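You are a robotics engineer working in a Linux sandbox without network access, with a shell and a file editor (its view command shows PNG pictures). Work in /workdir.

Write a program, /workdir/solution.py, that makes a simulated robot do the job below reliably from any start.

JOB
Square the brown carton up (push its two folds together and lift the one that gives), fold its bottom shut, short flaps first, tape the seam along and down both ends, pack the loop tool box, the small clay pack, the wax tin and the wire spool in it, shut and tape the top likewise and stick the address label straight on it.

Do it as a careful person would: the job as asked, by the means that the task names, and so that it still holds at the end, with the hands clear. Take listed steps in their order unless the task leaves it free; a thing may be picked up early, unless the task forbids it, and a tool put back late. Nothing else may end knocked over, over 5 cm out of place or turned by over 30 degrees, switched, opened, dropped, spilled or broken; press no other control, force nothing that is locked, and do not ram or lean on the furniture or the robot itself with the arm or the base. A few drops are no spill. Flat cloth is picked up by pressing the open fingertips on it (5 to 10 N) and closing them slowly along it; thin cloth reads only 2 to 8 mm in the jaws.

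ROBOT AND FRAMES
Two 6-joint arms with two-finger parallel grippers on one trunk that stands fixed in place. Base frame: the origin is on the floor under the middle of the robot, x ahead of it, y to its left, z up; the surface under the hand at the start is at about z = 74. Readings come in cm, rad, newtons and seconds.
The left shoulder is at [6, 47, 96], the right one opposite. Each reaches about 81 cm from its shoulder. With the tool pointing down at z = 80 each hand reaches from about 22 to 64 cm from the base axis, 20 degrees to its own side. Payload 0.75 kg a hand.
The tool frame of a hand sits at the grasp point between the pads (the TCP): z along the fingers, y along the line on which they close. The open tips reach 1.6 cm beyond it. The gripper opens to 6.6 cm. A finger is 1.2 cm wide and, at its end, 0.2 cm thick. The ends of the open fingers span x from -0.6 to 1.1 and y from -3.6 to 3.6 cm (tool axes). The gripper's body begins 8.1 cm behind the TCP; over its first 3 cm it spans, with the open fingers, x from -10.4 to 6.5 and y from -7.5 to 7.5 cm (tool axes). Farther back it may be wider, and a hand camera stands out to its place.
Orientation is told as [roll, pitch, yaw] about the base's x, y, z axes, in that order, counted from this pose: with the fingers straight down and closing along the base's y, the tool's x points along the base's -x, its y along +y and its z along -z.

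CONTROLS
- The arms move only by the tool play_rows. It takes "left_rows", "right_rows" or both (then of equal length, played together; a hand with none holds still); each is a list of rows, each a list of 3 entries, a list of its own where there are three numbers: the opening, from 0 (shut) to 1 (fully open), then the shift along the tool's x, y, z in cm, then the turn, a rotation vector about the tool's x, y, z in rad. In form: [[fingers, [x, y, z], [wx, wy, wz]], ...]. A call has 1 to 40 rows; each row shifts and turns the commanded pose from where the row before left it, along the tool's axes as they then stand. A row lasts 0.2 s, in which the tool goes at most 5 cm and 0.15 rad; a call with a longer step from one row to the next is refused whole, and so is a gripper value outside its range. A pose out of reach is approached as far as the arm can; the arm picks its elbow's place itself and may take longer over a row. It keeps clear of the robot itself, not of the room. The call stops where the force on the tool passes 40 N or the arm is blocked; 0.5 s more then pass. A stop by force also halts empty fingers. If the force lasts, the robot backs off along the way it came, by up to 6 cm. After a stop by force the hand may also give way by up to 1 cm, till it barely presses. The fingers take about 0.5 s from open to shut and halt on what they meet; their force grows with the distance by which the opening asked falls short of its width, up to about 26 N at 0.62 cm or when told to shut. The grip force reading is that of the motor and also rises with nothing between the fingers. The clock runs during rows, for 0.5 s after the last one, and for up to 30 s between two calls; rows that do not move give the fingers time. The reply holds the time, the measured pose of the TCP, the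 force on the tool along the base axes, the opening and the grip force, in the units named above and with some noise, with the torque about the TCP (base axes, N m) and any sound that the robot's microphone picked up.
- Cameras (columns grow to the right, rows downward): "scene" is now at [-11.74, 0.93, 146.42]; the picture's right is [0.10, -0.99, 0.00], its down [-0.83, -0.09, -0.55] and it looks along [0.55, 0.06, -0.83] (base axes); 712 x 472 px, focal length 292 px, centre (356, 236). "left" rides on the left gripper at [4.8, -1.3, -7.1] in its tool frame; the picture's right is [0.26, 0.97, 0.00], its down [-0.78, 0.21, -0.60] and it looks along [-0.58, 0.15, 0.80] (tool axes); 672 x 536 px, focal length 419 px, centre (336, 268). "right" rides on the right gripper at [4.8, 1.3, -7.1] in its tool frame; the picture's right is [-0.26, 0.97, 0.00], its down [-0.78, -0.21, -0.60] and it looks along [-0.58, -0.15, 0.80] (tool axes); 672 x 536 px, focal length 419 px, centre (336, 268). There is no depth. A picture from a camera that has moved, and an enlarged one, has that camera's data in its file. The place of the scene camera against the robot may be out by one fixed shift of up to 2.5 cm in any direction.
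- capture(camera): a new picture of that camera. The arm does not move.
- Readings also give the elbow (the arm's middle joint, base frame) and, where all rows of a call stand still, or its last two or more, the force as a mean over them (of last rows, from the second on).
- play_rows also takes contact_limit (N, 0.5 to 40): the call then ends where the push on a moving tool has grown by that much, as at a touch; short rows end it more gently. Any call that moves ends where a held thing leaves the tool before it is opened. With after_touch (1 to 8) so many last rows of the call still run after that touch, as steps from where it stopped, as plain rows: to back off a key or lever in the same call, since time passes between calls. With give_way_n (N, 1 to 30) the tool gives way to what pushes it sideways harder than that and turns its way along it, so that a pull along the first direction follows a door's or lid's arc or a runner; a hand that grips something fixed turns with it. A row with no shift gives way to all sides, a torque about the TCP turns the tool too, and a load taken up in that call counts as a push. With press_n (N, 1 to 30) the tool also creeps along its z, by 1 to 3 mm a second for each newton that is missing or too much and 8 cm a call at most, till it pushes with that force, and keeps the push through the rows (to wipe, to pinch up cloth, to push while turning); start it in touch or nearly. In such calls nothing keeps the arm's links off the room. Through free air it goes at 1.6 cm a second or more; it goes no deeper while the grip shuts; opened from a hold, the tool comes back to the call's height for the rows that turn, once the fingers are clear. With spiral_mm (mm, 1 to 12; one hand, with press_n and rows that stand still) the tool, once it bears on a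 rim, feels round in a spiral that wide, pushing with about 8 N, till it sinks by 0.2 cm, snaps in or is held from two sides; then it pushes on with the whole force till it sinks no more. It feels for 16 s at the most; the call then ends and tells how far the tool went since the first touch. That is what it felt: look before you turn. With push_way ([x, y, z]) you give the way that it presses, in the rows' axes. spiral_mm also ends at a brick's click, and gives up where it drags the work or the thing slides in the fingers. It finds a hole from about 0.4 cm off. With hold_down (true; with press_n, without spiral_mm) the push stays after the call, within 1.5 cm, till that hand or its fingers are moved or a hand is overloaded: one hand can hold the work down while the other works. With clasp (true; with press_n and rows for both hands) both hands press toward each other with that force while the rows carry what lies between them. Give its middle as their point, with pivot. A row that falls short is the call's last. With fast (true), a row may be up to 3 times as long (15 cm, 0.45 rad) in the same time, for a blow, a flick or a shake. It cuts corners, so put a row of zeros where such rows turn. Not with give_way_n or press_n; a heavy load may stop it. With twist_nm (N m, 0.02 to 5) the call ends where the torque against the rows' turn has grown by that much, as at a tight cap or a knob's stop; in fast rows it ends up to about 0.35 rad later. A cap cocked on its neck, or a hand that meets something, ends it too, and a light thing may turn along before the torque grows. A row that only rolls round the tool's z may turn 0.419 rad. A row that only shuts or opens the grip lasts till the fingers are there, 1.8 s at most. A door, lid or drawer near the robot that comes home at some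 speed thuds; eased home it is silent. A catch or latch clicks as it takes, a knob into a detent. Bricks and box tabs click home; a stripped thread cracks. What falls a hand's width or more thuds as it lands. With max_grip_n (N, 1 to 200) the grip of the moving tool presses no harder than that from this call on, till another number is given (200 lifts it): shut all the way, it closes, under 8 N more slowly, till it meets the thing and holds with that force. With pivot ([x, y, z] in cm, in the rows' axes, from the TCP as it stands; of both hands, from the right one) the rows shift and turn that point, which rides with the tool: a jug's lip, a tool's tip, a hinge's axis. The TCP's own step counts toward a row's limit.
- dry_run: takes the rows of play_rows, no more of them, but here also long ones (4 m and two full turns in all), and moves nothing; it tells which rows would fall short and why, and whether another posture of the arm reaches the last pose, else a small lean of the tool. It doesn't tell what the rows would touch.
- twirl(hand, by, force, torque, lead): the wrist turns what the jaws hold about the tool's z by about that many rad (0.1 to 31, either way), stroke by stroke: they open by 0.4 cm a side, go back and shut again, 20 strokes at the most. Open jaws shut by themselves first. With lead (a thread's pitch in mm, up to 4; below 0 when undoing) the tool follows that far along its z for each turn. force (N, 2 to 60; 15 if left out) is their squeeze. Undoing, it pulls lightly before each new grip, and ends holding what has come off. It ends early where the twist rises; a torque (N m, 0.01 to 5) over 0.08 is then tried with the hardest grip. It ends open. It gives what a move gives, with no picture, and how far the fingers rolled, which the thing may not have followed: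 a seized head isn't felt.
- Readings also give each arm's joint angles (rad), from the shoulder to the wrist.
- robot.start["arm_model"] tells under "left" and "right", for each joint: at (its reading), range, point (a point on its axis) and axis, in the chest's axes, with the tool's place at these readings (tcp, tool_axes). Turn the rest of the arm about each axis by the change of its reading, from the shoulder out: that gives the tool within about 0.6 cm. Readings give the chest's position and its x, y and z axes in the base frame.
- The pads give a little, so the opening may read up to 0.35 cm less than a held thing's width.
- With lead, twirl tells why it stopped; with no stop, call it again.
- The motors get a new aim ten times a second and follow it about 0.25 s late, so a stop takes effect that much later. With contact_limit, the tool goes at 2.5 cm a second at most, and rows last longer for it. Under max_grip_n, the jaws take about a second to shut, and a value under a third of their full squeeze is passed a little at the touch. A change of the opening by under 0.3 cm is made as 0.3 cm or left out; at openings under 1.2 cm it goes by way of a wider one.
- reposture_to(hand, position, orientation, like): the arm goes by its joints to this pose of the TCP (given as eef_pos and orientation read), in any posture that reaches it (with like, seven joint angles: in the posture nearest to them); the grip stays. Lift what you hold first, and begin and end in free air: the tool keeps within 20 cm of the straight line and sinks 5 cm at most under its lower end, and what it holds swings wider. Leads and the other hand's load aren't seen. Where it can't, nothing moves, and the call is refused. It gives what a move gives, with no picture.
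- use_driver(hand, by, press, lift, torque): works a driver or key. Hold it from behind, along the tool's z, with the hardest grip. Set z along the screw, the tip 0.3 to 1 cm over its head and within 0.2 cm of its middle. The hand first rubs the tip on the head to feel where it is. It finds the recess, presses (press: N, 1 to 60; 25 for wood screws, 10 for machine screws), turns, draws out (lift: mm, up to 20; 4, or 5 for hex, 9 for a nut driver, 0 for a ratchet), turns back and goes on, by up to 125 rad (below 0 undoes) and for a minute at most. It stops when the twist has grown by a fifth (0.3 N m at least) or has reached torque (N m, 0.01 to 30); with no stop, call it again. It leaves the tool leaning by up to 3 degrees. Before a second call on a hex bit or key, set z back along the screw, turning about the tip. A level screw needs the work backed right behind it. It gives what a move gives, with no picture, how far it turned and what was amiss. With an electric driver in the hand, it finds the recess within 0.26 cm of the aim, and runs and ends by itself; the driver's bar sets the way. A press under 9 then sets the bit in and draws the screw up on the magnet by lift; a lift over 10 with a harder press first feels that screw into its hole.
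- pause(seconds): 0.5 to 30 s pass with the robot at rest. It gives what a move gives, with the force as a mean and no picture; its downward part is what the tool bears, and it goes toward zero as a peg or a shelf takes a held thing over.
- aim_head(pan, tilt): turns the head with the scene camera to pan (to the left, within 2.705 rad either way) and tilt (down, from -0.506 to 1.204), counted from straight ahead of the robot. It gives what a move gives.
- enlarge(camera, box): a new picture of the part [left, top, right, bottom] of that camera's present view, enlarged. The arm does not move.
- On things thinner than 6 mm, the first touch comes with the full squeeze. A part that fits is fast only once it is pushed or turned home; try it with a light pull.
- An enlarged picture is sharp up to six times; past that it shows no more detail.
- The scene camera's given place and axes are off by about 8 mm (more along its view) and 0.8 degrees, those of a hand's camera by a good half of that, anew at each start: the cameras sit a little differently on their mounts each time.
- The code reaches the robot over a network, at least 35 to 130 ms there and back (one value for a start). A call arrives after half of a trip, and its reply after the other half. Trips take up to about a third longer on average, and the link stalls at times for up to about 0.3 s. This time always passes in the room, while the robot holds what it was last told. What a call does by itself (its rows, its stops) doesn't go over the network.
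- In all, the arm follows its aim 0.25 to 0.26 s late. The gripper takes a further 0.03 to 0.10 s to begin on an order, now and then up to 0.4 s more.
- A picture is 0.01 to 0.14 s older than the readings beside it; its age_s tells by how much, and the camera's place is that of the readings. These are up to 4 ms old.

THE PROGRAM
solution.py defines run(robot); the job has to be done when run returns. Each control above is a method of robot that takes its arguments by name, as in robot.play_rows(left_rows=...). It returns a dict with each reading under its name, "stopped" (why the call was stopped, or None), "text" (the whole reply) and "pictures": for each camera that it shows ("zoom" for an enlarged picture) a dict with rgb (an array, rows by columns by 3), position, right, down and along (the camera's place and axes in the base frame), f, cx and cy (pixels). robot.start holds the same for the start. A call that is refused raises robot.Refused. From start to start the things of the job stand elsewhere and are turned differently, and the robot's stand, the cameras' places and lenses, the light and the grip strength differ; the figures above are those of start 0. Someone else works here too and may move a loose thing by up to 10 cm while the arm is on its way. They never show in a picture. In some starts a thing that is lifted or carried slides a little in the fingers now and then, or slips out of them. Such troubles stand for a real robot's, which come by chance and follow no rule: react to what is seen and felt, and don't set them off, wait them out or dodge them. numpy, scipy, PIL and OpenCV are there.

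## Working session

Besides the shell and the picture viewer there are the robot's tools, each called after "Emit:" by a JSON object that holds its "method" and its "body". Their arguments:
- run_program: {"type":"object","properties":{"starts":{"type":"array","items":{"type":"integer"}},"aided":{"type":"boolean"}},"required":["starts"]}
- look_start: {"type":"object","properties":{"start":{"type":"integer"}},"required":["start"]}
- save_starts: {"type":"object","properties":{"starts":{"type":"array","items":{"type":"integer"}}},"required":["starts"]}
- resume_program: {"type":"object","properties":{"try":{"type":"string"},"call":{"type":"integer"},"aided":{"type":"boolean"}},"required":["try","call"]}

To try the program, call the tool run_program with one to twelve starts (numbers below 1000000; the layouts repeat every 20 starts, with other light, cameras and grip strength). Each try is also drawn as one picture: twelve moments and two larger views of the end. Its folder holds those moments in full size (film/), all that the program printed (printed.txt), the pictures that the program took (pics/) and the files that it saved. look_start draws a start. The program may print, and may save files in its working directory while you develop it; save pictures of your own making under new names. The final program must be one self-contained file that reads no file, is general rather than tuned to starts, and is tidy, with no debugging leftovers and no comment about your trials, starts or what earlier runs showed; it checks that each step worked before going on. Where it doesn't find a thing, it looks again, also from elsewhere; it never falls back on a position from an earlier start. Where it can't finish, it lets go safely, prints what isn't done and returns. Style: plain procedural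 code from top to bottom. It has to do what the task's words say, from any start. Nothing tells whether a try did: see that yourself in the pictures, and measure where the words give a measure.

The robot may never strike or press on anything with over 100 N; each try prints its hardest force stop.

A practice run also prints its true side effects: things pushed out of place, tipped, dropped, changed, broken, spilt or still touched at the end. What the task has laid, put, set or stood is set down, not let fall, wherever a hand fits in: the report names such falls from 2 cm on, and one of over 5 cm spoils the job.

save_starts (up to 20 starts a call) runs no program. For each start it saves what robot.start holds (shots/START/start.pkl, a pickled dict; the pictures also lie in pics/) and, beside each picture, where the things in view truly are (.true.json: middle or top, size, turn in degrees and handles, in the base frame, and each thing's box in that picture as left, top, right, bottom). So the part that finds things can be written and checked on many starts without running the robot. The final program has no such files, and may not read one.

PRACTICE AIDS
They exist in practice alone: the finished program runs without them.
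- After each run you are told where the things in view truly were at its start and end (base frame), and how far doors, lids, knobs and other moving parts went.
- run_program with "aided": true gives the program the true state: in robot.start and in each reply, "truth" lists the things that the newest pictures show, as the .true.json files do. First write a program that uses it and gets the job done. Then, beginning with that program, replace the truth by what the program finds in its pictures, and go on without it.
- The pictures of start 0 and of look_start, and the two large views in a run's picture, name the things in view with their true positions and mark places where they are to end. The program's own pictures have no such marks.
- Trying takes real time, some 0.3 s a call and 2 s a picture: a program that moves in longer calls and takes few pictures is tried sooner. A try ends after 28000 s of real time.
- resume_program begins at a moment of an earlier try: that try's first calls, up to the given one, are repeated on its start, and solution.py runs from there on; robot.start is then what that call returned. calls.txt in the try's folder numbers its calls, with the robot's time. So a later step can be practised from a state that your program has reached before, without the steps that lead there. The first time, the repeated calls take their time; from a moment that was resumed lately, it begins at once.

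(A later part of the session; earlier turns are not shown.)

View /workdir/v/a.png

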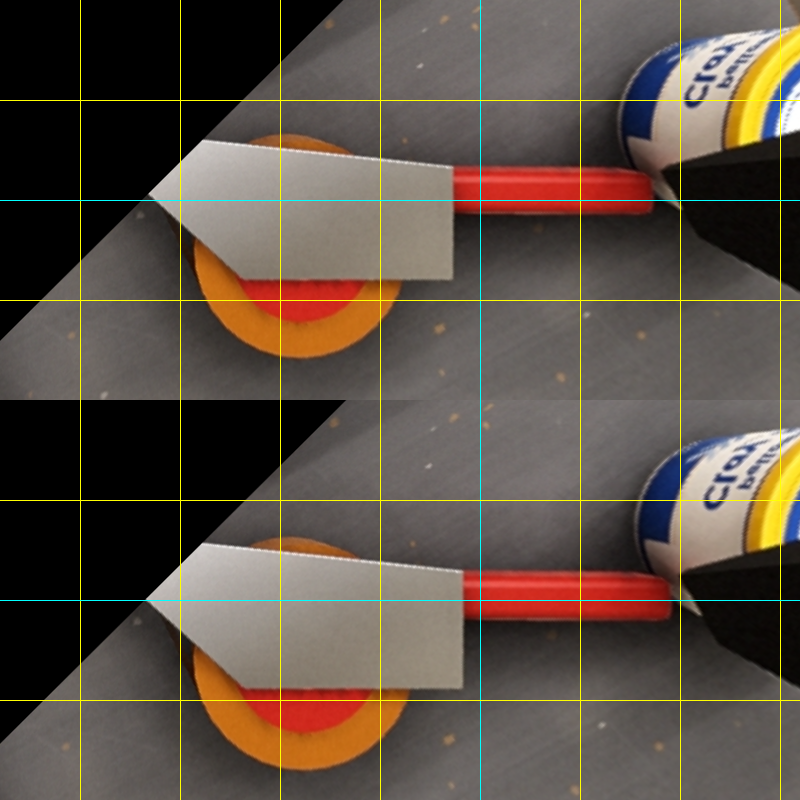

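```bash
cd /workdir; wc -l dev/*.py; cat dev/motion.py
```

```text
   258 dev/back.py
     9 dev/base0.py
    35 dev/dbg.py
   102 dev/exp_close.py
    49 dev/exp_gun1.py
    33 dev/exp_sq1.py
    56 dev/exp_stand.py
    87 dev/exp_tape.py
    68 dev/exp_tape1.py
    51 dev/exp_tape2.py
    77 dev/exp_twist.py
    47 dev/fake.py
    63 dev/fitflat.py
    43 dev/fitjoint.py
    22 dev/fitk.py
   376 dev/front.py
    56 dev/hooks.py
   556 dev/job.py
    41 dev/kin.py
    34 dev/layouts.py
    34 dev/lib0.py
    70 dev/mock.py
   332 dev/motion.py
   161 dev/motion_old.py
   190 dev/see2.py
    20 dev/t1.py
    28 dev/t2.py
    16 dev/t3.py
    17 dev/tfit.py
    21 dev/tools.py
    12 dev/tthings.py
   554 dev/vision.py
  3518 total
import re
from contextlib import suppress
from functools import partial
from itertools import product

import cv2
import numpy as np
from scipy.ndimage import map_coordinates
from scipy.optimize import least_squares
from scipy.spatial.transform import Rotation as Rot
from scipy.stats import theilslopes

HANDS = ('left', 'right')
TABLE = 74.0
UP = np.array([0.0, 0.0, 1.0])
DOWN = np.diag([-1.0, 1.0, -1.0])
SHOULDER = {'left': np.array([6.0, 47.0, 96.0]), 'right': np.array([6.0, -47.0, 96.0])}
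PARK = {'left': np.array([25.0, 55.0, 110.0]), 'right': np.array([25.0, -55.0, 110.0])}
SIGN = {'left': -1, 'right': 1}
Q_LOW = np.array([-3.054, -1.815, 0.035, -3.054, -1.8326, -3.054])
Q_HIGH = np.array([3.054, 1.2217, 3.1067, 3.054, 2.199, 3.054])
HAND_LENGTH = 19.97
TIP = np.array([0.25, 0.0, 1.56])
STIFFNESS = np.array([140.0, 290.0, 450.0, 65.0, 180.0, 20.0])
SAG = np.radians([0.0, 0.19, 0.075, 0.55, 0.25, 0.0])
FRICTION = np.radians([0.17, 0.35, 0.25, 0.26, 0.22, 0.18])
LOAD_FRICTION = np.radians([0.0, 0.085, 0.06, 0.0, 0.0, 0.0])
S = {}


class Mishap(Exception):
    """Something did not go as planned; the step may be tried again."""


# ---------------------------------------------------------------- geometry

def first(row):
    return row[0]


def vec(*v):
    return np.array(v, float)


def unit(v):
    return np.asarray(v, float) / np.linalg.norm(v)


def turn(v):
    return Rot.from_rotvec(np.asarray(v, float)).as_matrix()


def rotvec(R):
    return Rot.from_matrix(R).as_rotvec()


def cos_sin(degrees):
    return np.cos(np.radians(degrees)), np.sin(np.radians(degrees))


def rx(degrees):
    c, s = cos_sin(degrees)
    return np.array([[1, 0, 0], [0, c, -s], [0, s, c]])


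def ry(degrees):
    c, s = cos_sin(degrees)
    return np.array([[c, 0, s], [0, 1, 0], [-s, 0, c]])


def rz(degrees):
    c, s = cos_sin(degrees)
    return np.array([[c, -s, 0], [s, c, 0], [0, 0, 1]])


def axes(z, x=None, y=None):
    """The rotation with the given z axis whose x (or y) axis is nearest to the given one."""
    z = unit(z)
    if x is None:
        x = np.cross(y, z)
    x = unit(np.asarray(x, float) - z * np.dot(x, z))
    return np.stack([x, np.cross(z, x), z], 1)


# ---------------------------------------------------------------- the arms

def links(hand, q):
    """Joint axes, elbow, wrist and the tool's axes."""
    s, d = SIGN[hand], np.degrees(q)
    upper = rz(s * d[0]) @ ry(d[1])
    fore = upper @ ry(d[2])
    rolled = fore @ rz(s * d[3])
    R = rolled @ ry(d[4]) @ rz(s * d[5])
    elbow = SHOULDER[hand] + upper @ vec(6, 0, 30)
    hinges = np.array([s * UP, upper[:, 1], upper[:, 1], s * fore[:, 2], rolled[:, 1], s * R[:, 2]])
    return hinges, elbow, elbow + 30 * fore[:, 2], R


def fk(hand, q):
    _, _, wrist, R = links(hand, q)
    return wrist + HAND_LENGTH * R[:, 2], R


def ik(hand, p, R, flip=1):
    """Joint angles for a pose, with the wrist bent to the side given by flip."""
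    s = SIGN[hand]
    w = np.asarray(p) - HAND_LENGTH * R[:, 2] - SHOULDER[hand]
    upper, kink = np.hypot(6, 30), np.arctan2(6, 30)
    c = np.clip((w @ w - upper ** 2 - 900) / (60 * upper), -1, 1)
    bend = np.arccos(c)
    q0 = np.arctan2(w[1], w[0])
    q1 = np.arctan2(np.hypot(w[0], w[1]), w[2]) - np.arctan2(30 * np.sin(bend), upper + 30 * c) - kink
    M = (rz(np.degrees(q0)) @ ry(np.degrees(q1 + bend + kink))).T @ R
    return vec(s * q0, q1, bend + kink, s * np.arctan2(flip * M[1, 2], flip * M[0, 2]),
               flip * np.arccos(np.clip(M[2, 2], -1, 1)), s * np.arctan2(flip * M[2, 1], -flip * M[2, 0]))


def slack(q):
    """How far a posture is from the joints' ends, the stretched arm and the straight wrist."""
    return min((q - Q_LOW).min(), (Q_HIGH - q).min(), q[2] - 0.45, abs(q[4]) - 0.15, 2.0 - q[4])


def ease(hand, path, flip=1):
    """The least slack along a path; below zero also where the wrist would have to spin round."""
    q = np.array([ik(hand, *point[:2], flip) for point in path])
    return min(min(slack(a) for a in q), 1 - np.abs(np.diff(q, axis=0)).max(initial=0))


def leverage(hand, q, point):
    """Rows: the torque in N m at each joint for 1 N at the point."""
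    hinges, elbow, wrist, _ = links(hand, q)
    roots = np.array([SHOULDER[hand], SHOULDER[hand], elbow, elbow, wrist, wrist])
    return np.cross(hinges, point - roots) / 100


def weight(hand, q):
    """The torque of the arm's own weight at each joint."""
    _, elbow, wrist, R = links(hand, q)
    parts = ((2, 7.8, 0.35 * SHOULDER[hand] + 0.65 * elbow), (3, 2.9, 0.6 * elbow + 0.4 * wrist),
             (4, 3.9, 0.2 * elbow + 0.8 * wrist), (6, 7.8, wrist + R @ vec(-1, 0, 9)))
    return -sum(load * leverage(hand, q, centre)[:, 2] * (np.arange(6) < last) for last, load, centre in parts)


def note(reply):
    S['read'].update({key: value for key, value in reply.items() if key != 'pictures'})
    return reply


def read_pose(hand):
    r = S['read']
    return np.array(r[hand + '_eef_pos']), Rot.from_euler('xyz', r[hand + '_orientation']).as_matrix() @ DOWN


def read_joints(hand):
    return np.delete(S['read'][hand + '_joint angles'], 2)


def joints(hand):
    return read_joints(hand) + S[hand]['offset']


def pose(hand):
    return fk(hand, joints(hand))


def tip(hand):
    p, R = pose(hand)
    return p + R @ TIP


def width(hand):
    return S['read'][hand + '_width']


def begin(robot):
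    S.clear()
    S.update(read={}, things={}, stance='lying')
    note(robot.start)
    for hand in HANDS:
        S[hand] = dict(offset=np.zeros(6), mount=np.zeros(6), grip=1.0)
        hold(hand, None)
        anchor(robot, hand)
        rest(hand)


def hold(hand, name, least=0):
    """Notes what a hand holds, and the width under which it has been lost."""
    S[hand].update(holds=name, least=least, load=None, contact=TIP)


def rest(hand):
    """Takes the place where the arm stands for its aim."""
    arm = S[hand]
    arm.update(aim=pose(hand), q=joints(hand), way=np.zeros(6), trim=np.zeros(6), push=np.zeros(3), strain=np.zeros(6),
               goal=(*arm['sent'], arm['grip']))


def command(hand, q):
    """The pose to ask for so that the soft, rubbing joints come to rest at q, bearing their load and pushing as wanted."""
    arm = S[hand]
    p, R = fk(hand, q)
    strain = leverage(hand, q, p + R @ arm['contact']) @ arm['push'] / STIFFNESS
    if arm['load'] is not None:
        strain += arm['load'][0] * leverage(hand, q, p + R @ arm['load'][1])[:, 2] / STIFFNESS
    arm.update(way=np.clip(arm['way'] + (q - arm['q'] + strain - arm['strain']) / 0.004, -1, 1), q=q, strain=strain)
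    torque = weight(hand, q)
    lead = arm['way'] * (FRICTION + LOAD_FRICTION * np.abs(torque)) - SAG * torque + strain + arm['trim']
    return fk(hand, q - arm['offset'] + lead)


def rebend(robot, hand, p, R, flip):
    """Goes to a pose high in free air, with the wrist bent to the given side."""
    arm, q = S[hand], ik(hand, p, R, flip) - S[hand]['offset']
    arm['sent'] = fk(hand, q)
    note(robot.reposture_to(hand=hand, position=arm['sent'][0].tolist(), like=np.insert(q, 2, 0).tolist(),
                            orientation=Rot.from_matrix(arm['sent'][1] @ DOWN.T).as_euler('xyz').tolist()))
    rest(hand)


def swing(robot, hand, p, R):
    """Goes to a pose by the joints, through free air, never below the straight line."""
    arm = S[hand]
    start, goal = arm['q'], ik(hand, p, R, np.sign(arm['q'][4]))
    low, path = arm['aim'][0][2], []
    for t in np.linspace(0, 1, 2 + int(np.abs((goal - start) * vec(2, 2, 1.5, 1, 1, 1)).max() / 0.12))[1:]:
        place, facing = fk(hand, start + (goal - start) * t)
        place[2] = max(place[2], low + (p[2] - low) * t)
        path.append((place, facing))
    arm['trim'] = np.zeros(6)
    play(robot, {hand: path})


def park(robot, *hands):
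    for hand in hands:
        if S[hand]['q'][4] < 0:
            rebend(robot, hand, PARK[hand], DOWN, 1)
        swing(robot, hand, PARK[hand], DOWN)


def line(a, b, step=2.0, angle=0.1, count=None):
    w = rotvec(a[1].T @ b[1])
    if count is None:
        count = int(max(1, np.ceil(np.linalg.norm(b[0] - a[0]) / step), np.ceil(np.linalg.norm(w) / angle)))
    return [(a[0] + (b[0] - a[0]) * t, a[1] @ turn(w * t)) for t in np.arange(1, count + 1) / count]


def play(robot, paths, **options):
    """Leads the hands along lists of poses, in step with each other; a pose may carry an opening and a push."""
    hands, goals = tuple(paths) if options else HANDS, []
    for k in range(max(len(path) for path in paths.values())):
        for hand, path in paths.items():
            arm, point = S[hand], path[min(k, len(path) - 1)]
            arm.update(zip(('aim', 'grip', 'push'), (point[:2], *point[2:])))
            arm['goal'] = (*command(hand, ik(hand, *arm['aim'], np.sign(arm['q'][4]))), float(np.clip(arm['grip'], 0, 1)))
        goals.append({hand: S[hand]['goal'] for hand in hands})
    while goals:
        goals = goals[send(robot, goals, **options):]
        for hand in HANDS:
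            if width(hand) < S[hand]['least']:
                lost = S[hand]['holds']
                hold(hand, None)
                raise Mishap(f'the {lost} is not in the {hand} hand')


def send(robot, goals, **options):
    """Plays as many goals as fit into one call and tells how many were reached."""
    trail, reached = {hand: [S[hand]['sent']] for hand in goals[0]}, []
    for k, goal in enumerate(goals):
        pieces = max(len(line(trail[hand][-1], goal[hand], 4.8, 0.145)) for hand in trail)
        reached += [k] * (pieces - 1) + [k + 1]
        for hand in trail:
            trail[hand] += [(p, R, goal[hand][2]) for p, R in line(trail[hand][-1], goal[hand], count=pieces)]
    rows = {hand + '_rows': [[b[2], (a[1].T @ (b[0] - a[0])).tolist(), rotvec(a[1].T @ b[1]).tolist()]
                             for a, b in zip(poses, poses[1:41])] for hand, poses in trail.items()}
    reply = note(robot.play_rows(**rows, **options))
    why, last = reply['stopped'], min(40, len(reached))
    for hand in trail:
        S[hand]['sent'] = read_pose(hand) if why else trail[hand][last][:2]
    if why:
        row = re.search(r'row (\d+)', why)
        if not (row and 'left the tool' in why):
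            raise Mishap(why)
        return min(reached[min(int(row[1]), last) - 1], len(goals) - 1)
    for hand in re.findall(r'(left|right) hand out of reach', reply['text']):
        anchor(robot, hand)
        if hand in trail and np.linalg.norm(S[hand]['sent'][0] - trail[hand][last][0]) > 3.5:
            raise Mishap(f'a pose is out of reach of the {hand} hand')
    return reached[last - 1]


def anchor(robot, hand):
    """Makes the commanded pose known again by sending the arm to where it stands."""
    r, S[hand]['sent'] = S['read'], read_pose(hand)
    try:
        note(robot.reposture_to(hand=hand, position=list(r[hand + '_eef_pos']), orientation=list(r[hand + '_orientation']),
                                like=list(r[hand + '_joint angles'])))
    except robot.Refused:
        pass


def move(robot, hand, p, R=None, step=2.0):
    play(robot, {hand: line(S[hand]['aim'], (p, S[hand]['aim'][1] if R is None else R), step)})


def shift(robot, hand, d, step=2.0):
    move(robot, hand, S[hand]['aim'][0] + d, step=step)


def grip(robot, hand, opening, rows=2, **options):
    S[hand]['grip'] = opening
    play(robot, {hand: [S[hand]['aim']] * rows}, **options)


def press(robot, hand, push, rows=6):
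    """Changes the force with which a hand pushes where it stands."""
    arm = S[hand]
    play(robot, {hand: [(*arm['aim'], arm['grip'], f) for f in np.linspace(arm['push'], push, rows + 1)[1:]]})


def settle(robot, *hands, within=0.15, times=3):
    """Trims the commands till the hands stand at their aims."""
    for _ in range(times):
        off = [h for h in hands if within < np.linalg.norm(pose(h)[0] - S[h]['aim'][0]) < 4]
        if not off:
            break
        for hand in off:
            arm = S[hand]
            error = arm['q'] - joints(hand)
            worth = np.abs(error) > 0.0015
            arm['way'] = np.where(worth, np.sign(error), arm['way'])
            arm['trim'] = arm['trim'] + error * worth
        play(robot, {hand: [S[hand]['aim']] * 2 for hand in off})
```

```bash
cd /workdir; cat dev/vision.py
```

```text
from motion import *

LENGTH, WIDTH, WALL, SHORT_WALL, FLAP, BOARD = 22.0, 15.0, 9.6, 8.8, 7.62, 0.35
LENS = {'left': vec(4.8, -1.3, -7.1), 'right': vec(4.8, 1.3, -7.1)}
FACING = {'left': axes([-0.58, 0.15, 0.8], x=[0.26, 0.97, 0]), 'right': axes([-0.58, -0.15, 0.8], x=[-0.26, 0.97, 0])}


# ---------------------------------------------------------------- pictures

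def camera_pose(camera, shot, offset=None, mount=None):
    """Where a camera truly was for a picture, given the errors of the joints and of its mount."""
    place, R = shot['position'], axes(shot['along'], x=shot['right'])
    mount = S[camera]['mount'] if mount is None else mount
    if camera == 'scene':
        return place + mount[:3], turn(mount[3:]) @ R
    offset = S[camera]['offset'] if offset is None else offset
    (p0, R0), (p1, R1) = shot['tool'], fk(camera, shot['joints'] + offset)
    return p1 + R1 @ (R0.T @ (place - p0) + mount[:3]), R1 @ turn(mount[3:]) @ R0.T @ R


def take(robot, camera, box=None):
    if camera in HANDS:
        note(robot.pause(seconds=0.5))
    if box is None:
        shot = dict(note(robot.capture(camera=camera))['pictures'][camera])
    else:
        shot = dict(note(robot.enlarge(camera=camera, box=box))['pictures']['zoom'])
    if camera in HANDS:
        shot.update(tool=read_pose(camera), joints=read_joints(camera))
    shot['pose'] = camera_pose(camera, shot)
    return shot


def project(shot, points, at=None):
    place, R = shot['pose'] if at is None else at
    d = (np.asarray(points, float) - place) @ R
    return shot['f'] * d[..., :2] / np.maximum(d[..., 2:], 0.5) + vec(shot['cx'], shot['cy'])


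def close_up(robot, centre, radius):
    """An enlarged picture of the scene camera round a point."""
    whole = S['overview']
    u, v = project(whole, centre)
    r = radius * whole['f'] / ((centre - whole['pose'][0]) @ whole['pose'][1][:, 2])
    rows, columns = whole['rgb'].shape[:2]
    box = np.clip([u - 1.5 * r, v - r, u + 1.5 * r, v + r], 0, [columns, rows, columns, rows])
    return take(robot, 'scene', [int(b) for b in box])


def plan_view(shot, image, z, centre, radius):
    """An image as if all lay at height z and was seen from above, and the place of each half centimetre in it."""
    steps = np.arange(-radius, radius, 0.5)
    grid = np.stack(np.meshgrid(centre[0] + steps, centre[1] + steps, z, indexing='ij'), -1)[:, :, 0]
    uv = project(shot, grid).astype(np.float32) - 0.5
    return cv2.remap(image, uv[..., 0], uv[..., 1], cv2.INTER_LINEAR, borderValue=np.nan), grid


def find_edges(shot, channel, points, along, inward, reach, at=None, least=0.06):
    """Seeks the step in a channel across each point of a model's edges: image points, normals, found."""
    uv = project(shot, points, at)
    tangent = project(shot, points + 0.1 * along, at) - uv
    normal = tangent[:, ::-1] * vec(-1, 1) / np.linalg.norm(tangent, axis=1, keepdims=True)
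    normal *= -np.sign(((project(shot, points + 0.1 * inward, at) - uv) * normal).sum(1, keepdims=True))
    steps = np.arange(-reach - 2, reach + 2.01, 0.25)
    probes = uv[:, None] + steps[None, :, None] * normal[:, None] - 0.5
    values = map_coordinates(channel, [probes[..., 1], probes[..., 0]], order=1, cval=np.nan)
    steps = steps[4:-4]
    fall = np.nan_to_num(values[:, :-8] - values[:, 8:]) * (1 - 0.3 * np.abs(steps) / reach)
    peak = fall.max(1, keepdims=True)
    near = np.clip(fall.argmax(1)[:, None] + np.arange(-4, 5), 0, len(steps) - 1)
    share = np.maximum(np.take_along_axis(fall, near, 1) - 0.5 * peak, 0) + 1e-9
    return uv + normal * ((steps[near] * share).sum(1) / share.sum(1))[:, None], normal, peak[:, 0] > least


def edge_points(edges, spacing=1.2):
    """Points, directions and inward directions along edges given as (from, to, inward)."""
    rows = []
    for a, b, inward in np.array(edges, float):
        count = max(2, int(np.linalg.norm(b - a) / spacing))
        rows += [(a + (b - a) * t, unit(b - a), inward) for t in np.arange(1, count + 1) / (count + 1)]
    return np.array(rows).transpose(1, 0, 2)


def climb(score, x, steps, halvings):
    """Pattern search for the greatest score; a step of zero keeps that value fixed."""
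    x, best = np.array(x, float), score(x)
    for size in 0.5 ** np.arange(halvings + 1):
        for _ in range(12):
            start = x
            for step in np.diag(steps)[np.nonzero(steps)[0]] * size:
                best, x = max([(best, x)] + [(score(y), y) for y in (x + step, x - step)], key=first)
            if x is start:
                break
            best, x = max([(best, x), (score(2 * x - start), 2 * x - start)], key=first)
    return x, best


def paint(shot, image, solids, value):
    """Fills the outlines of convex solids, each given by its corners."""
    for corners in solids:
        uv = np.clip(project(shot, corners) - 0.5, -3000, 3000)
        cv2.fillConvexPoly(image, cv2.convexHull((16 * uv).astype(np.int32)), value, shift=4)
    return image


def covered(shot, image, solids):
    """The sum and the mean of an image over the outlines of some solids."""
    mask = paint(shot, np.zeros(image.shape, np.uint8), solids, 1)
    mean = cv2.mean(image, mask)[0]
    return mean * cv2.countNonZero(mask), mean


def balanced(shot):
    """The picture in units of the grey table's colour."""
    grid = np.stack(np.meshgrid(np.arange(30, 62), np.arange(-40, 42), TABLE), -1).reshape(-1, 3)
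    rgb = cv2.GaussianBlur(shot['rgb'].astype(np.float32), (0, 0), 0.8)
    uv = project(shot, grid).astype(int)
    some = rgb[tuple(uv[((uv >= 0) & (uv < rgb.shape[1::-1])).all(1)].T[::-1])]
    grey = some[np.ptp(some, axis=1) < 0.28 * some.mean(1)]
    if len(grey) < 20:
        return rgb / 90
    level = grey.mean(1)
    return rgb / np.median(grey[np.abs(level / np.percentile(level, 72, method='nearest') - 1.05) < 0.2], axis=0)


def ramp(image, low, high):
    return np.clip(2 * (image - low) / (high - low) - 1, -1, 1).astype(np.float32)


def colours(shot):
    """For each colour, an image that runs from -1 where it is surely absent to 1 where it surely is."""
    if 'colours' not in shot:
        rgb = balanced(shot)
        level = rgb.mean(2)
        r, g, b = np.moveaxis(rgb / (level[..., None] + 0.15), 2, 0)
        bright, warm = ramp(level, 1.35, 1.75), ramp(r - b, 0.12, 0.28)
        red, green = ramp(r - 1.7 * g, 0, 0.5), ramp(g - np.maximum(r, b), 0.1, 0.3)
        blue = np.minimum(ramp(b - np.maximum(r, g), 0.15, 0.45), ramp(rgb[..., 2], 0.4, 0.8))
        shot['colours'] = dict(
            red=np.maximum(red, np.minimum(bright, 0)), green=np.maximum(green, np.minimum(bright, 0)),
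            blue=np.maximum(blue, np.minimum(bright, 0)), orange=ramp(r - b, 0.85, 1.2),
            cream=np.minimum(np.maximum(bright, np.minimum(warm, 0.5)), -np.maximum(green, ramp(r - 2.2 * g, 0, 0.5))),
            white=np.minimum(ramp(level, 0.4, 2), ramp(r - b, 0.6, 0.3)),
            pale=np.minimum(np.minimum(ramp(r - b, 0.6, 0.4), -green), ramp(shot['rgb'].mean(2), 40, 80)),
            yellow=np.minimum(ramp(g - b, 0.5, 0.8), ramp(r - g, 0.6, 0.4)),
            brown=np.maximum(ramp(r - b, 0.2, 0.5), -np.clip((level - 0.35) / 0.25, 0.1, 1)),
            shades=np.dstack([np.log(level + 0.1), 0.7 * (r - b)]))
    return shot['colours']


# ---------------------------------------------------------------- the flat carton and the calibration

def flat_model(place):
    """The edges of the flaps that lie on top of the flat carton at (x, y, yaw) of its middle."""
    edges, half, slot = [], (LENGTH + WIDTH) / 2, 0.27
    for s in (1, -1):
        for a, b, root, za, zb in ((WIDTH - half + slot, half - slot, WALL / 2, 1.22, 1.22),
                                   (slot - half, WIDTH - half - slot, SHORT_WALL / 2, 0.71, 1.21)):
            near, far = s * root, s * (root + FLAP)
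            edges += [((a, near, za), (a, far, za), (1, 0, 0)), ((b, near, zb), (b, far, zb), (-1, 0, 0)),
                      ((a, far, za), (b, far, zb), (0, -s, 0))]
    points, along, inward = edge_points(edges) @ rz(place[2]).T
    return points + vec(place[0], place[1], TABLE), along, inward


def spot_flat(shot, guess=(42, -15, -90), radius=45, turns=90):
    """The rough (x, y, yaw) of the flat carton in a picture, or None."""
    rgb = cv2.GaussianBlur(shot['rgb'].astype(np.float32), (0, 0), 1.5)
    brown, grid = plan_view(shot, np.where(rgb.sum(2) > 60, (rgb[..., 0] - rgb[..., 2]) / (rgb.sum(2) + 40), np.nan), TABLE + 1, guess, radius)
    if np.isfinite(brown).sum() < 3000:
        return None
    score = np.nan_to_num(ramp(brown - np.nanpercentile(brown, 15), 0.05, 0.11))
    u, v = np.meshgrid(*[np.arange(-26, 26.1, 0.5)] * 2, indexing='ij')
    best = (0, None)
    for yaw in guess[2] + np.arange(-turns, turns, 2):
        c, s = cos_sin(yaw)
        out = np.maximum(np.abs(c * u + s * v) - (LENGTH + WIDTH) / 2, np.abs(c * v - s * u) - WALL / 2 - FLAP)
        shape = ((out < 0) * 1.0 - (out >= 0) * (out < 3)).astype(np.float32)
        match = cv2.filter2D(score, -1, shape, borderType=cv2.BORDER_CONSTANT)
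        k = np.unravel_index(match.argmax(), match.shape)
        if match[k] > best[0]:
            best = (match[k], vec(*grid[k][:2], yaw))
    return best[1] if best[0] > 2000 else None


def redness(shot):
    return (shot['rgb'][..., 0].astype(np.float32) - shot['rgb'][..., 2]) / 300


def find_flat(robot, guess):
    for radius in (23, 34):
        shot = close_up(robot, vec(*guess[:2], TABLE), radius)
        place = spot_flat(shot, guess, radius + 17, 2 * radius)
        if place is None:
            continue
        for reach in (12, 6, 3):
            uv, normal, found = find_edges(shot, redness(shot), *flat_model(place), reach)
            place = least_squares(lambda x: ((project(shot, flat_model(x)[0]) - uv) * normal).sum(1) * found, place, loss='cauchy').x
        if found.sum() > 50:
            return place
    raise Mishap('the flat carton was not found')


def flat_sighting(shot, rough):
    """Matches the flat carton's edges in a picture from a camera whose place is only roughly known."""
    rough = spot_flat(shot, rough, 32, 14)
    if rough is None:
        return None
    model, (place, R), x = flat_model(rough), shot['pose'], np.zeros(6)
    for reach in (16, 10, 6, 4, 3, 3):
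        uv, normal, found = find_edges(shot, redness(shot), *model, reach, (place + x[:3], turn(x[3:] / 30) @ R))

        def misfit(x):
            return ((project(shot, model[0], (place + x[:3], turn(x[3:] / 30) @ R)) - uv) * normal).sum(1)
        x = least_squares(lambda x: np.r_[misfit(x)[found], x * (1 if reach > 8 else 0.1)], x, loss='cauchy', f_scale=max(0.3, reach / 8)).x
    found &= np.abs(misfit(x)) < 1
    return (uv, normal, found) if found.sum() > 60 else None


def viewpoints(hand, centre, count):
    """Reachable poses from which a hand's camera sees a point, with the wrist in many postures."""
    dice, pool = np.random.default_rng(0), []
    for _ in range(1500):
        sight = unit([dice.uniform(-0.6, 0.8), dice.uniform(-0.3, 1.2) * SIGN[hand], -1])
        R = axes(sight, x=[0.3, 1, 0.1]) @ rz(dice.uniform(0, 360)) @ rx(-9) @ FACING[hand].T
        p = centre - sight * dice.uniform(32, 42) - R @ LENS[hand]
        q = ik(hand, p, R)
        free = p[2] > TABLE + 20 and 22 < p[0] < 52 and np.linalg.norm((p - SHOULDER[hand])[:2]) > 27
        if free and slack(q) > 0.15 and q[4] < 1.7 and abs(q[3]) < 1.6 and abs(q[5]) < 2.5:
            pool.append((q, p, R))
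    chosen = pool[:1]
    while len(chosen) < count:
        chosen.append(max(pool, key=lambda a: min(np.linalg.norm((a[0] - b[0]) * vec(2, 2, 1, 1, 2, 1)) for b in chosen)))
    return [(p, R) for _, p, R in sorted(chosen, key=lambda a: a[0][5])]


def gather_views(robot, rough):
    centre = vec(rough[0], rough[1], TABLE + 1)
    views = [('scene', close_up(robot, centre, 21))]
    for hand in HANDS:
        for p, R in viewpoints(hand, centre, 9):
            try:
                swing(robot, hand, p, R)
            except (Mishap, robot.Refused):
                rest(hand)
                continue
            views.append((hand, take(robot, hand)))
        park(robot, hand)
    return views


def fit_errors(views, rough):
    """The errors of the joints and cameras, and the flat carton's place, that best explain the views."""
    def unpack(y):
        errors = {'scene': dict(mount=np.r_[1.5 * y[24:27], np.radians(0.6) * y[27:30]])}
        for hand, z in zip(HANDS, (y[:12], y[12:24])):
            errors[hand] = dict(offset=np.radians([0.7, 0.4, 0.4, 3, 3, 3]) * z[:6],
                                mount=np.r_[FACING[hand] @ (vec(0.3, 0.3, 0.8) * z[6:9]), np.radians(0.3) * z[9:]])
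        return errors, rough + vec(3, 3, 5) * y[30:]

    def distances(y):
        errors, place = unpack(y)
        points = flat_model(place)[0]
        return [((project(shot, points, camera_pose(camera, shot, **errors[camera])) - seen[0]) * seen[1]).sum(1)[seen[2]]
                if seen else np.zeros(0) for (camera, shot), seen in zip(views, sightings)]

    def misfit(y, scale):
        d = np.concatenate(distances(y))
        return np.r_[y, np.sign(d) * scale * np.sqrt(np.log1p((d / scale) ** 2)) / 5]

    sightings, y = [flat_sighting(shot, rough) for _, shot in views], np.zeros(33)
    for scale in (40, 8, 3):
        y = least_squares(misfit, y, args=(scale,), ftol=1e-4).x
    for reach in (8, 4):
        errors, place = unpack(y)
        sightings = [find_edges(shot, redness(shot), *flat_model(place), reach, camera_pose(camera, shot, **errors[camera]))
                     for camera, shot in views]
        y = least_squares(misfit, y, args=(reach / 3,), ftol=1e-4).x
    matched = [camera for (camera, _), d in zip(views, distances(y)) if (np.abs(d) < 2.5).sum() > 50]
    return (*unpack(y), 'scene' in matched and min(matched.count(hand) for hand in HANDS) >= 5)


def calibrate(robot):
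    """Finds the errors of both arms and all three cameras from views of the flat carton; gives its place."""
    S['scene'] = dict(mount=np.zeros(6))
    park(robot, *HANDS)
    note(robot.aim_head(pan=(-0.05, -0.17, 0.15)[S['attempt'] % 3], tilt=0.85))
    S['overview'] = take(robot, 'scene')
    rough = spot_flat(S['overview'])
    if rough is None:
        raise Mishap('the flat carton was not found')
    rough = find_flat(robot, rough)
    views = gather_views(robot, rough)
    if np.abs(find_flat(robot, rough) - rough).max() > 0.7:
        raise Mishap('the flat carton has been moved')
    errors, place, good = fit_errors(views, rough)
    if not good:
        raise Mishap('the views of the flat carton do not agree')
    for camera in errors:
        S[camera].update(errors[camera])
    S['overview']['pose'] = camera_pose('scene', S['overview'])
    park(robot, *HANDS)
    return place


# ---------------------------------------------------------------- the things on the table
# A size is (length, width, rounding, height); a thing is its place (x, y, yaw) followed by its size.
# An item has a size, a colour and the height at which that colour begins.

ITEMS = {'loop tool box': ((13, 3.8, 0, 2.4), 'green', 0), 'clay pack': ((9, 4.5, 0, 3.2), 'cream', 0),
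         'wire spool': ((4.8, 4.8, 2.4, 3.4), 'blue', 3.1), 'wax tin': ((5.1, 5.1, 2.55, 2.6), 'red', 0)}
TUB, FEEDER, LABEL = (11.8, 11.8, 5.9, 11.1), (12, 12, 0, 7.5), (11.4, 7.6, 0, 7.5)
GUN = {'roll': ((8.6, 2.6), (10.5, 10.5, 5.25, 5.3), 0.5), 'handle': ((-3.95, -0.1), (12.5, 2, 0, 4.4), 1.4)}
CORNERS = np.array([(a, b) for a in (-1, 1) for b in (-1, 1)])


def beyond(place, ahead, aside=0):
    return vec(*place[:3]) + rz(place[2]) @ vec(ahead, aside, 0)


def beside(points, thing):
    """How far points lie outside a thing's footprint."""
    x, y, yaw, length, wide, rounding = thing[:6]
    local = np.abs((points[..., :2] - vec(x, y)) @ rz(yaw)[:2, :2]) - vec(length, wide) / 2 + rounding
    return np.linalg.norm(np.maximum(local, 0), axis=-1) + np.minimum(local.max(-1), 0) - rounding


def clearance(points, names):
    return min(np.maximum(beside(points, S['things'][name]), points[:, 2] - TABLE - S['things'][name][6]).min() for name in names)


def others(*names):
    return [name for name in S['things'] if name not in names]


def solid(thing, foot=0):
    """The corners of a block, or of a can if it has a rounding."""
    x, y, yaw, length, wide, rounding, high = thing
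    rim = np.array(cos_sin(np.arange(0, 360, 15))).T * rounding if rounding else CORNERS * vec(length, wide) / 2
    return np.vstack([np.c_[rim, np.full(len(rim), z)] for z in (foot, high)]) @ rz(yaw).T + vec(x, y, TABLE)


def spot(shot, image, size, z, centre, radius, hollow=99):
    """How well a footprint at height z fills a colour that ends round it, and the place where it does so best."""
    reach = int(np.hypot(*size[:2])) + 7
    view, grid = plan_view(shot, image, z, centre, radius + reach / 2)
    patch, found = np.stack(np.meshgrid(*[np.arange(-reach, reach + 1) / 2] * 2, indexing='ij'), -1), []
    for yaw in range(-80, 100, 180 if size[2] else 10):
        out = beside(patch, (0, 0, yaw, *size))
        inside, ring = (out < 0) & (out > -hollow), (out > 0.7) & (out < 3)
        match = cv2.filter2D(np.nan_to_num(view, nan=-0.3), -1, (inside / inside.sum() - ring / ring.sum()) / 2)
        match = match[reach:-reach, reach:-reach]
        k = np.unravel_index(match.argmax(), match.shape)
        found.append((match[k], vec(*grid[reach:, reach:][k][:2], yaw)))
    return max(found, key=first)


def fit_solids(shot, image, solids, guess, turns=True):
    return climb(lambda x: covered(shot, image, solids(x))[0], guess, vec(1, 1, 6 * turns), 4)[0]


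def item_colour(shot, name):
    """An item's colour, made neutral where taller things may hide it."""
    hidden = [solid(np.add(S['things'][other], (0, 0, 0, 1, 1, 0.5 * (other == 'tub'), 0.3)), 7 * (other == 'label'))
              for other in ('tub', 'label', 'roll', 'handle') if other in S['things']]
    hidden += [solid(S['things']['carton'])] if S['stance'] == 'lying' else list(carton_corners(S['carton'], S['stance']))
    return paint(shot, colours(shot)[ITEMS[name][1]].copy(), hidden, -0.1)


def find_item(shot, name, centre, radius):
    def parts(place):
        return [solid((*place, *size), foot)]

    (size, _, foot), image = ITEMS[name], item_colour(shot, name)
    match, place = spot(shot, image, size, TABLE + 0.7 * size[3] + 0.3 * foot, centre, radius)
    place = fit_solids(shot, image, parts, place, not size[2])
    found = match > 0.42 and covered(shot, image, parts(place))[1] > 0.2
    if found:
        S['things'][name] = (*place, *size)
    DEBUG(None, 'item', name, match, shot, covered(shot, image, parts(place))[1])
    return found


def spot_label(shot, centre, radius, height, least=0.5):
    """The place of a label that lies level at a height over the table, or None."""
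    white = colours(shot)['white']
    match, place = spot(shot, white, LABEL, TABLE + height, centre, radius)
    DEBUG(None, 'note', 'label match', 100 * match, place)
    return fit_solids(shot, white, lambda x: [solid((*x, *LABEL[:3], height), height)], place) if match > least else None


def find_label(shot, centre, radius):
    place = spot_label(shot, centre, radius, LABEL[3])
    if place is not None:
        S['things'].update(label=(*place, *LABEL), feeder=(*beyond(place, 2), *FEEDER))
    DEBUG(None, 'item', 'label', 1, shot)
    return place is not None


def find_gun(shot, centre, radius):
    """Finds the tape gun; its place is that of the grip on its handle."""
    def parts(place):
        return [solid((*beyond(place, *offset), *size), foot) for offset, size, foot in GUN.values()]

    orange = colours(shot)['orange']
    match, roll = spot(shot, orange, GUN['roll'][1], TABLE + 4, centre, radius)
    places = [beyond((*roll[:2], yaw), *np.negative(GUN['roll'][0])) for yaw in range(-90, 91, 4)]
    place = fit_solids(shot, orange, parts, max(places, key=lambda x: covered(shot, orange, parts(x))[0]))
    found = match > 0.55 and covered(shot, orange, parts(place)[1:])[1] > 0.2
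    if found:
        S['gun'] = place
        S['things'].update({name: (*beyond(place, *offset), *size) for name, (offset, size, _) in GUN.items()})
    DEBUG(None, 'item', 'gun', match, shot)
    return found


def handle_in_hand(shot):
    """From the outline of the held gun's red handle: its slant in the jaws, and the place of its near face's lower end."""
    r, g, b = np.moveaxis(cv2.GaussianBlur(shot['rgb'].astype(float), (0, 0), 0.8), 2, 0)
    red, rows, (p, R), sides = r - 2 * g + b, np.arange(160), shot['tool'], []
    _, labels, stats, _ = cv2.connectedComponentsWithStats(np.uint8(red > 0.25 * r + 5)[rows])
    if stats[1:, cv2.CC_STAT_AREA].max(initial=0) < 8000:
        return None
    handle = labels == 1 + stats[1:, cv2.CC_STAT_AREA].argmax()
    for side, columns in ((1, handle.argmax(1)), (-1, red.shape[1] - 1 - handle[:, ::-1].argmax(1))):
        near = np.clip(columns[:, None] - side * np.arange(-3, 16), 1, red.shape[1] - 2)
        rise = np.maximum(side * (red[rows[:, None], near + 1] - red[rows[:, None], near - 1]), 0.01) ** 8
        sides.append(theilslopes((near * rise).sum(1) / rise.sum(1), rows, method='joint')[:2])
    rows = np.arange(160, len(red))
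    middle = np.polyval(np.mean(sides, 0), rows)
    last = np.append(map_coordinates(red - 0.45 * r, [rows, middle], order=1)[:-1] < 0, True).argmax()
    facing, lens = R.T @ axes(shot['along'], x=shot['right']), R.T @ (shot['position'] - p)

    def ray(column, row):
        return facing @ vec(column - shot['cx'], row - shot['cy'], shot['f'])

    planes = [unit(np.cross(ray(start, 0), ray(start + 100 * slope, 100))) for slope, start in sides]
    along, between, end = np.cross(*planes), planes[0] - planes[1], ray(middle[last], rows[last])
    slant = np.degrees(np.arctan(along[2] / along[0]))
    return slant, ry(slant) @ (lens + 2.3 * end / abs(end @ between))


def find_tub(shot, centre, radius):
    match, place = spot(shot, colours(shot)['yellow'], TUB, TABLE + TUB[3], centre, radius, hollow=1)
    if match > 0.25:
        S['things']['tub'] = (*place, *TUB)
    return match > 0.25


def table_edge(shot):
    """The x of the table's front edge: its brown rim, or the robot's own deck where that hides it."""
    view, grid = plan_view(shot, colours(shot)['brown'], TABLE, (28, 15), 30)
    brown = np.nanpercentile(view[44:76], 35, axis=1)
    return grid[44 + brown.argmax(), 0, 0] + 1 if brown.max() > 0 else 22


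# ---------------------------------------------------------------- the opened carton
# Its state is its place, its skew and the angles of the four upper flaps, counted inward from upright.

HALF_LENGTH, HALF_WIDTH = 11.15, 7.65
X, Y, YAW, SKEW, NEAR, FAR, LEFT_END, RIGHT_END = range(8)
RIM = np.array([(1, t, 1, 0) for t in np.linspace(-0.9, 0.9, 7)] + [(t, 1, 0, 1) for t in np.linspace(-0.94, 0.94, 18)])
RIM = np.vstack([RIM, -RIM])


def carton_panels(state, stance):
    """Middle and half sides of each wall and flap. The carton is 'lying', 'on flaps' or 'on bottom'."""
    c, s = cos_sin(state[SKEW])
    along, across, panels = vec(0, 1, 0), vec(c, s, 0), []
    sides = ((-HALF_WIDTH * across, along, NEAR), (HALF_WIDTH * across, -along, FAR),
             (HALF_LENGTH * along, across, LEFT_END), (-HALF_LENGTH * along, -across, RIGHT_END))
    for middle, way, flap in sides:
        half, high = (HALF_LENGTH, WALL / 2) if flap in (NEAR, FAR) else (HALF_WIDTH, SHORT_WALL / 2)
        panels.append((middle, half * way, high * UP))
        for k, angle in ((1, state[flap]), (-1, 90 * (stance == 'on bottom'))):
            c, s = cos_sin(angle)
            reach = FLAP / 2 * (k * c * UP + s * vec(way[1], -way[0], 0))
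            panels.append((middle + k * high * UP + reach, (half - 0.35) * way, reach))
    height = {'lying': HALF_WIDTH * across[0] + 0.2, 'on flaps': WALL / 2 + FLAP, 'on bottom': WALL / 2 + 0.2}[stance]
    panels = np.array(panels) @ (rz(state[YAW]) @ ry(-90 * (stance == 'lying'))).T
    panels[:, 0] += vec(state[X], state[Y], TABLE + height)
    return panels


def carton_corners(state, stance):
    panels = carton_panels(state, stance)
    return panels[:, :1] + CORNERS @ panels[:, 1:]


def carton_edges(shot, panels):
    """Image points and outward normals of the panels' outlines, where no other panel hides them."""
    eye, middle, sides = shot['pose'][0], panels[:, 0], panels[:, 1:]
    units = sides / np.linalg.norm(sides, axis=2, keepdims=True)
    normal = np.cross(units[:, 0], units[:, 1])
    points, out, along = middle[:, None] + RIM[:, :2] @ sides, RIM[:, 2:] @ units, RIM[:, :1:-1] @ units
    sideways = np.cross(along, points - eye)
    sideways *= np.sign((sideways * out).sum(2, keepdims=True))
    points = points + BOARD / 2 * normal[:, None] * np.sign((sideways * normal[:, None]).sum(2, keepdims=True))
    rays = points.reshape(-1, 3) - eye
    t = ((middle - eye) * normal).sum(1) / (rays @ normal.T + 1e-9)
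    hits = eye + t[..., None] * rays[:, None] - middle
    inside = (np.abs(np.einsum('npk,pak->npa', hits, units)) < np.linalg.norm(sides, axis=2) + 0.1).all(2)
    own = np.repeat(np.eye(len(panels), dtype=bool), len(RIM), axis=0)
    seen = ~(inside & (t < 0.997) & ~own).any(1)
    uv = project(shot, eye + rays[seen])
    tangent = project(shot, eye + rays[seen] + 0.1 * along.reshape(-1, 3)[seen]) - uv
    return uv, tangent[:, ::-1] * vec(-1, 1) / np.linalg.norm(tangent, axis=1, keepdims=True)


def fit_carton(shot, guess, stance, free):
    """The state that best fits the carton's outline and edges, the share of those edges that show, and how brown it is."""
    brown, shades = colours(shot)['brown'], colours(shot)['shades']
    near_card = cv2.dilate((brown > 0.5).astype(np.float32), np.ones((7, 7)))[..., None]
    pixel = np.linalg.norm(vec(guess[X], guess[Y], 85) - shot['pose'][0]) / shot['f']

    def slopes(blur):
        return (np.dstack(np.gradient(cv2.GaussianBlur(shades, (0, 0), blur), axis=(1, 0))) * 2.5 * blur * near_card).astype(np.float32)

    def outline(state):
        return covered(shot, brown, carton_corners(state, stance))

    def edges(state, slope):
        uv, normal = carton_edges(shot, carton_panels(state, stance))
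        g = cv2.remap(slope, (uv - 0.5).astype(np.float32)[None], None, cv2.INTER_LINEAR)[0].reshape(-1, 2, 2)
        step = np.linalg.norm((g * normal[..., None]).sum(1), axis=1)
        return step / (step + 0.15)

    def score(state, slope):
        return (edges(state, slope) - 0.25).sum() + 1.5 * pixel ** 2 * outline(state)[0]

    index, rough, fine = np.arange(8), slopes(3), slopes(1.5)
    steps = vec(1, 1, 3, 3, 8, 8, 8, 8) * np.isin(index, free)
    state = climb(lambda x: outline(x)[0], guess, 3 * steps * (index < (4 if stance == 'lying' else 3)), 2)[0]
    for _ in range(2):
        for flap in index[NEAR:][steps[NEAR:] > 0]:
            options = [np.where(index == flap, angle, state) for angle in range(-48, 103, 5)]
            state = max(options, key=lambda x: score(x, rough) - 0.1 * abs(x[flap] - guess[flap]))
        state = climb(lambda x: score(x, rough), state, steps / 2, 1)[0]
    state = climb(lambda x: score(x, fine), state, steps / 4, 2)[0]
    return state, edges(state, fine).mean(), outline(state)[1]


def shows_tape(shot, points, across):
    """Whether the card is clearly more orange at each of some points than to both sides of it."""
    def tint(offsets):
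        u, v = np.moveaxis(project(shot, points[:, None] + np.outer(offsets, across)) - 0.5, 2, 0)
        red, blue = (map_coordinates(shot['rgb'][..., k].astype(float), [v, u], order=1) for k in (0, 2))
        return np.median((red - blue) / (red + blue + 10), axis=1)

    DEBUG(None, 'note', 'tint', 10 * (tint(np.linspace(-1.2, 1.2, 9)) - tint((-6, -5, -4, 4, 5, 6))))
    return (tint(np.linspace(-1.2, 1.2, 9)) - tint((-6, -5, -4, 4, 5, 6)) > 0.12).all()


def DEBUG(robot, *a, **k): pass
```

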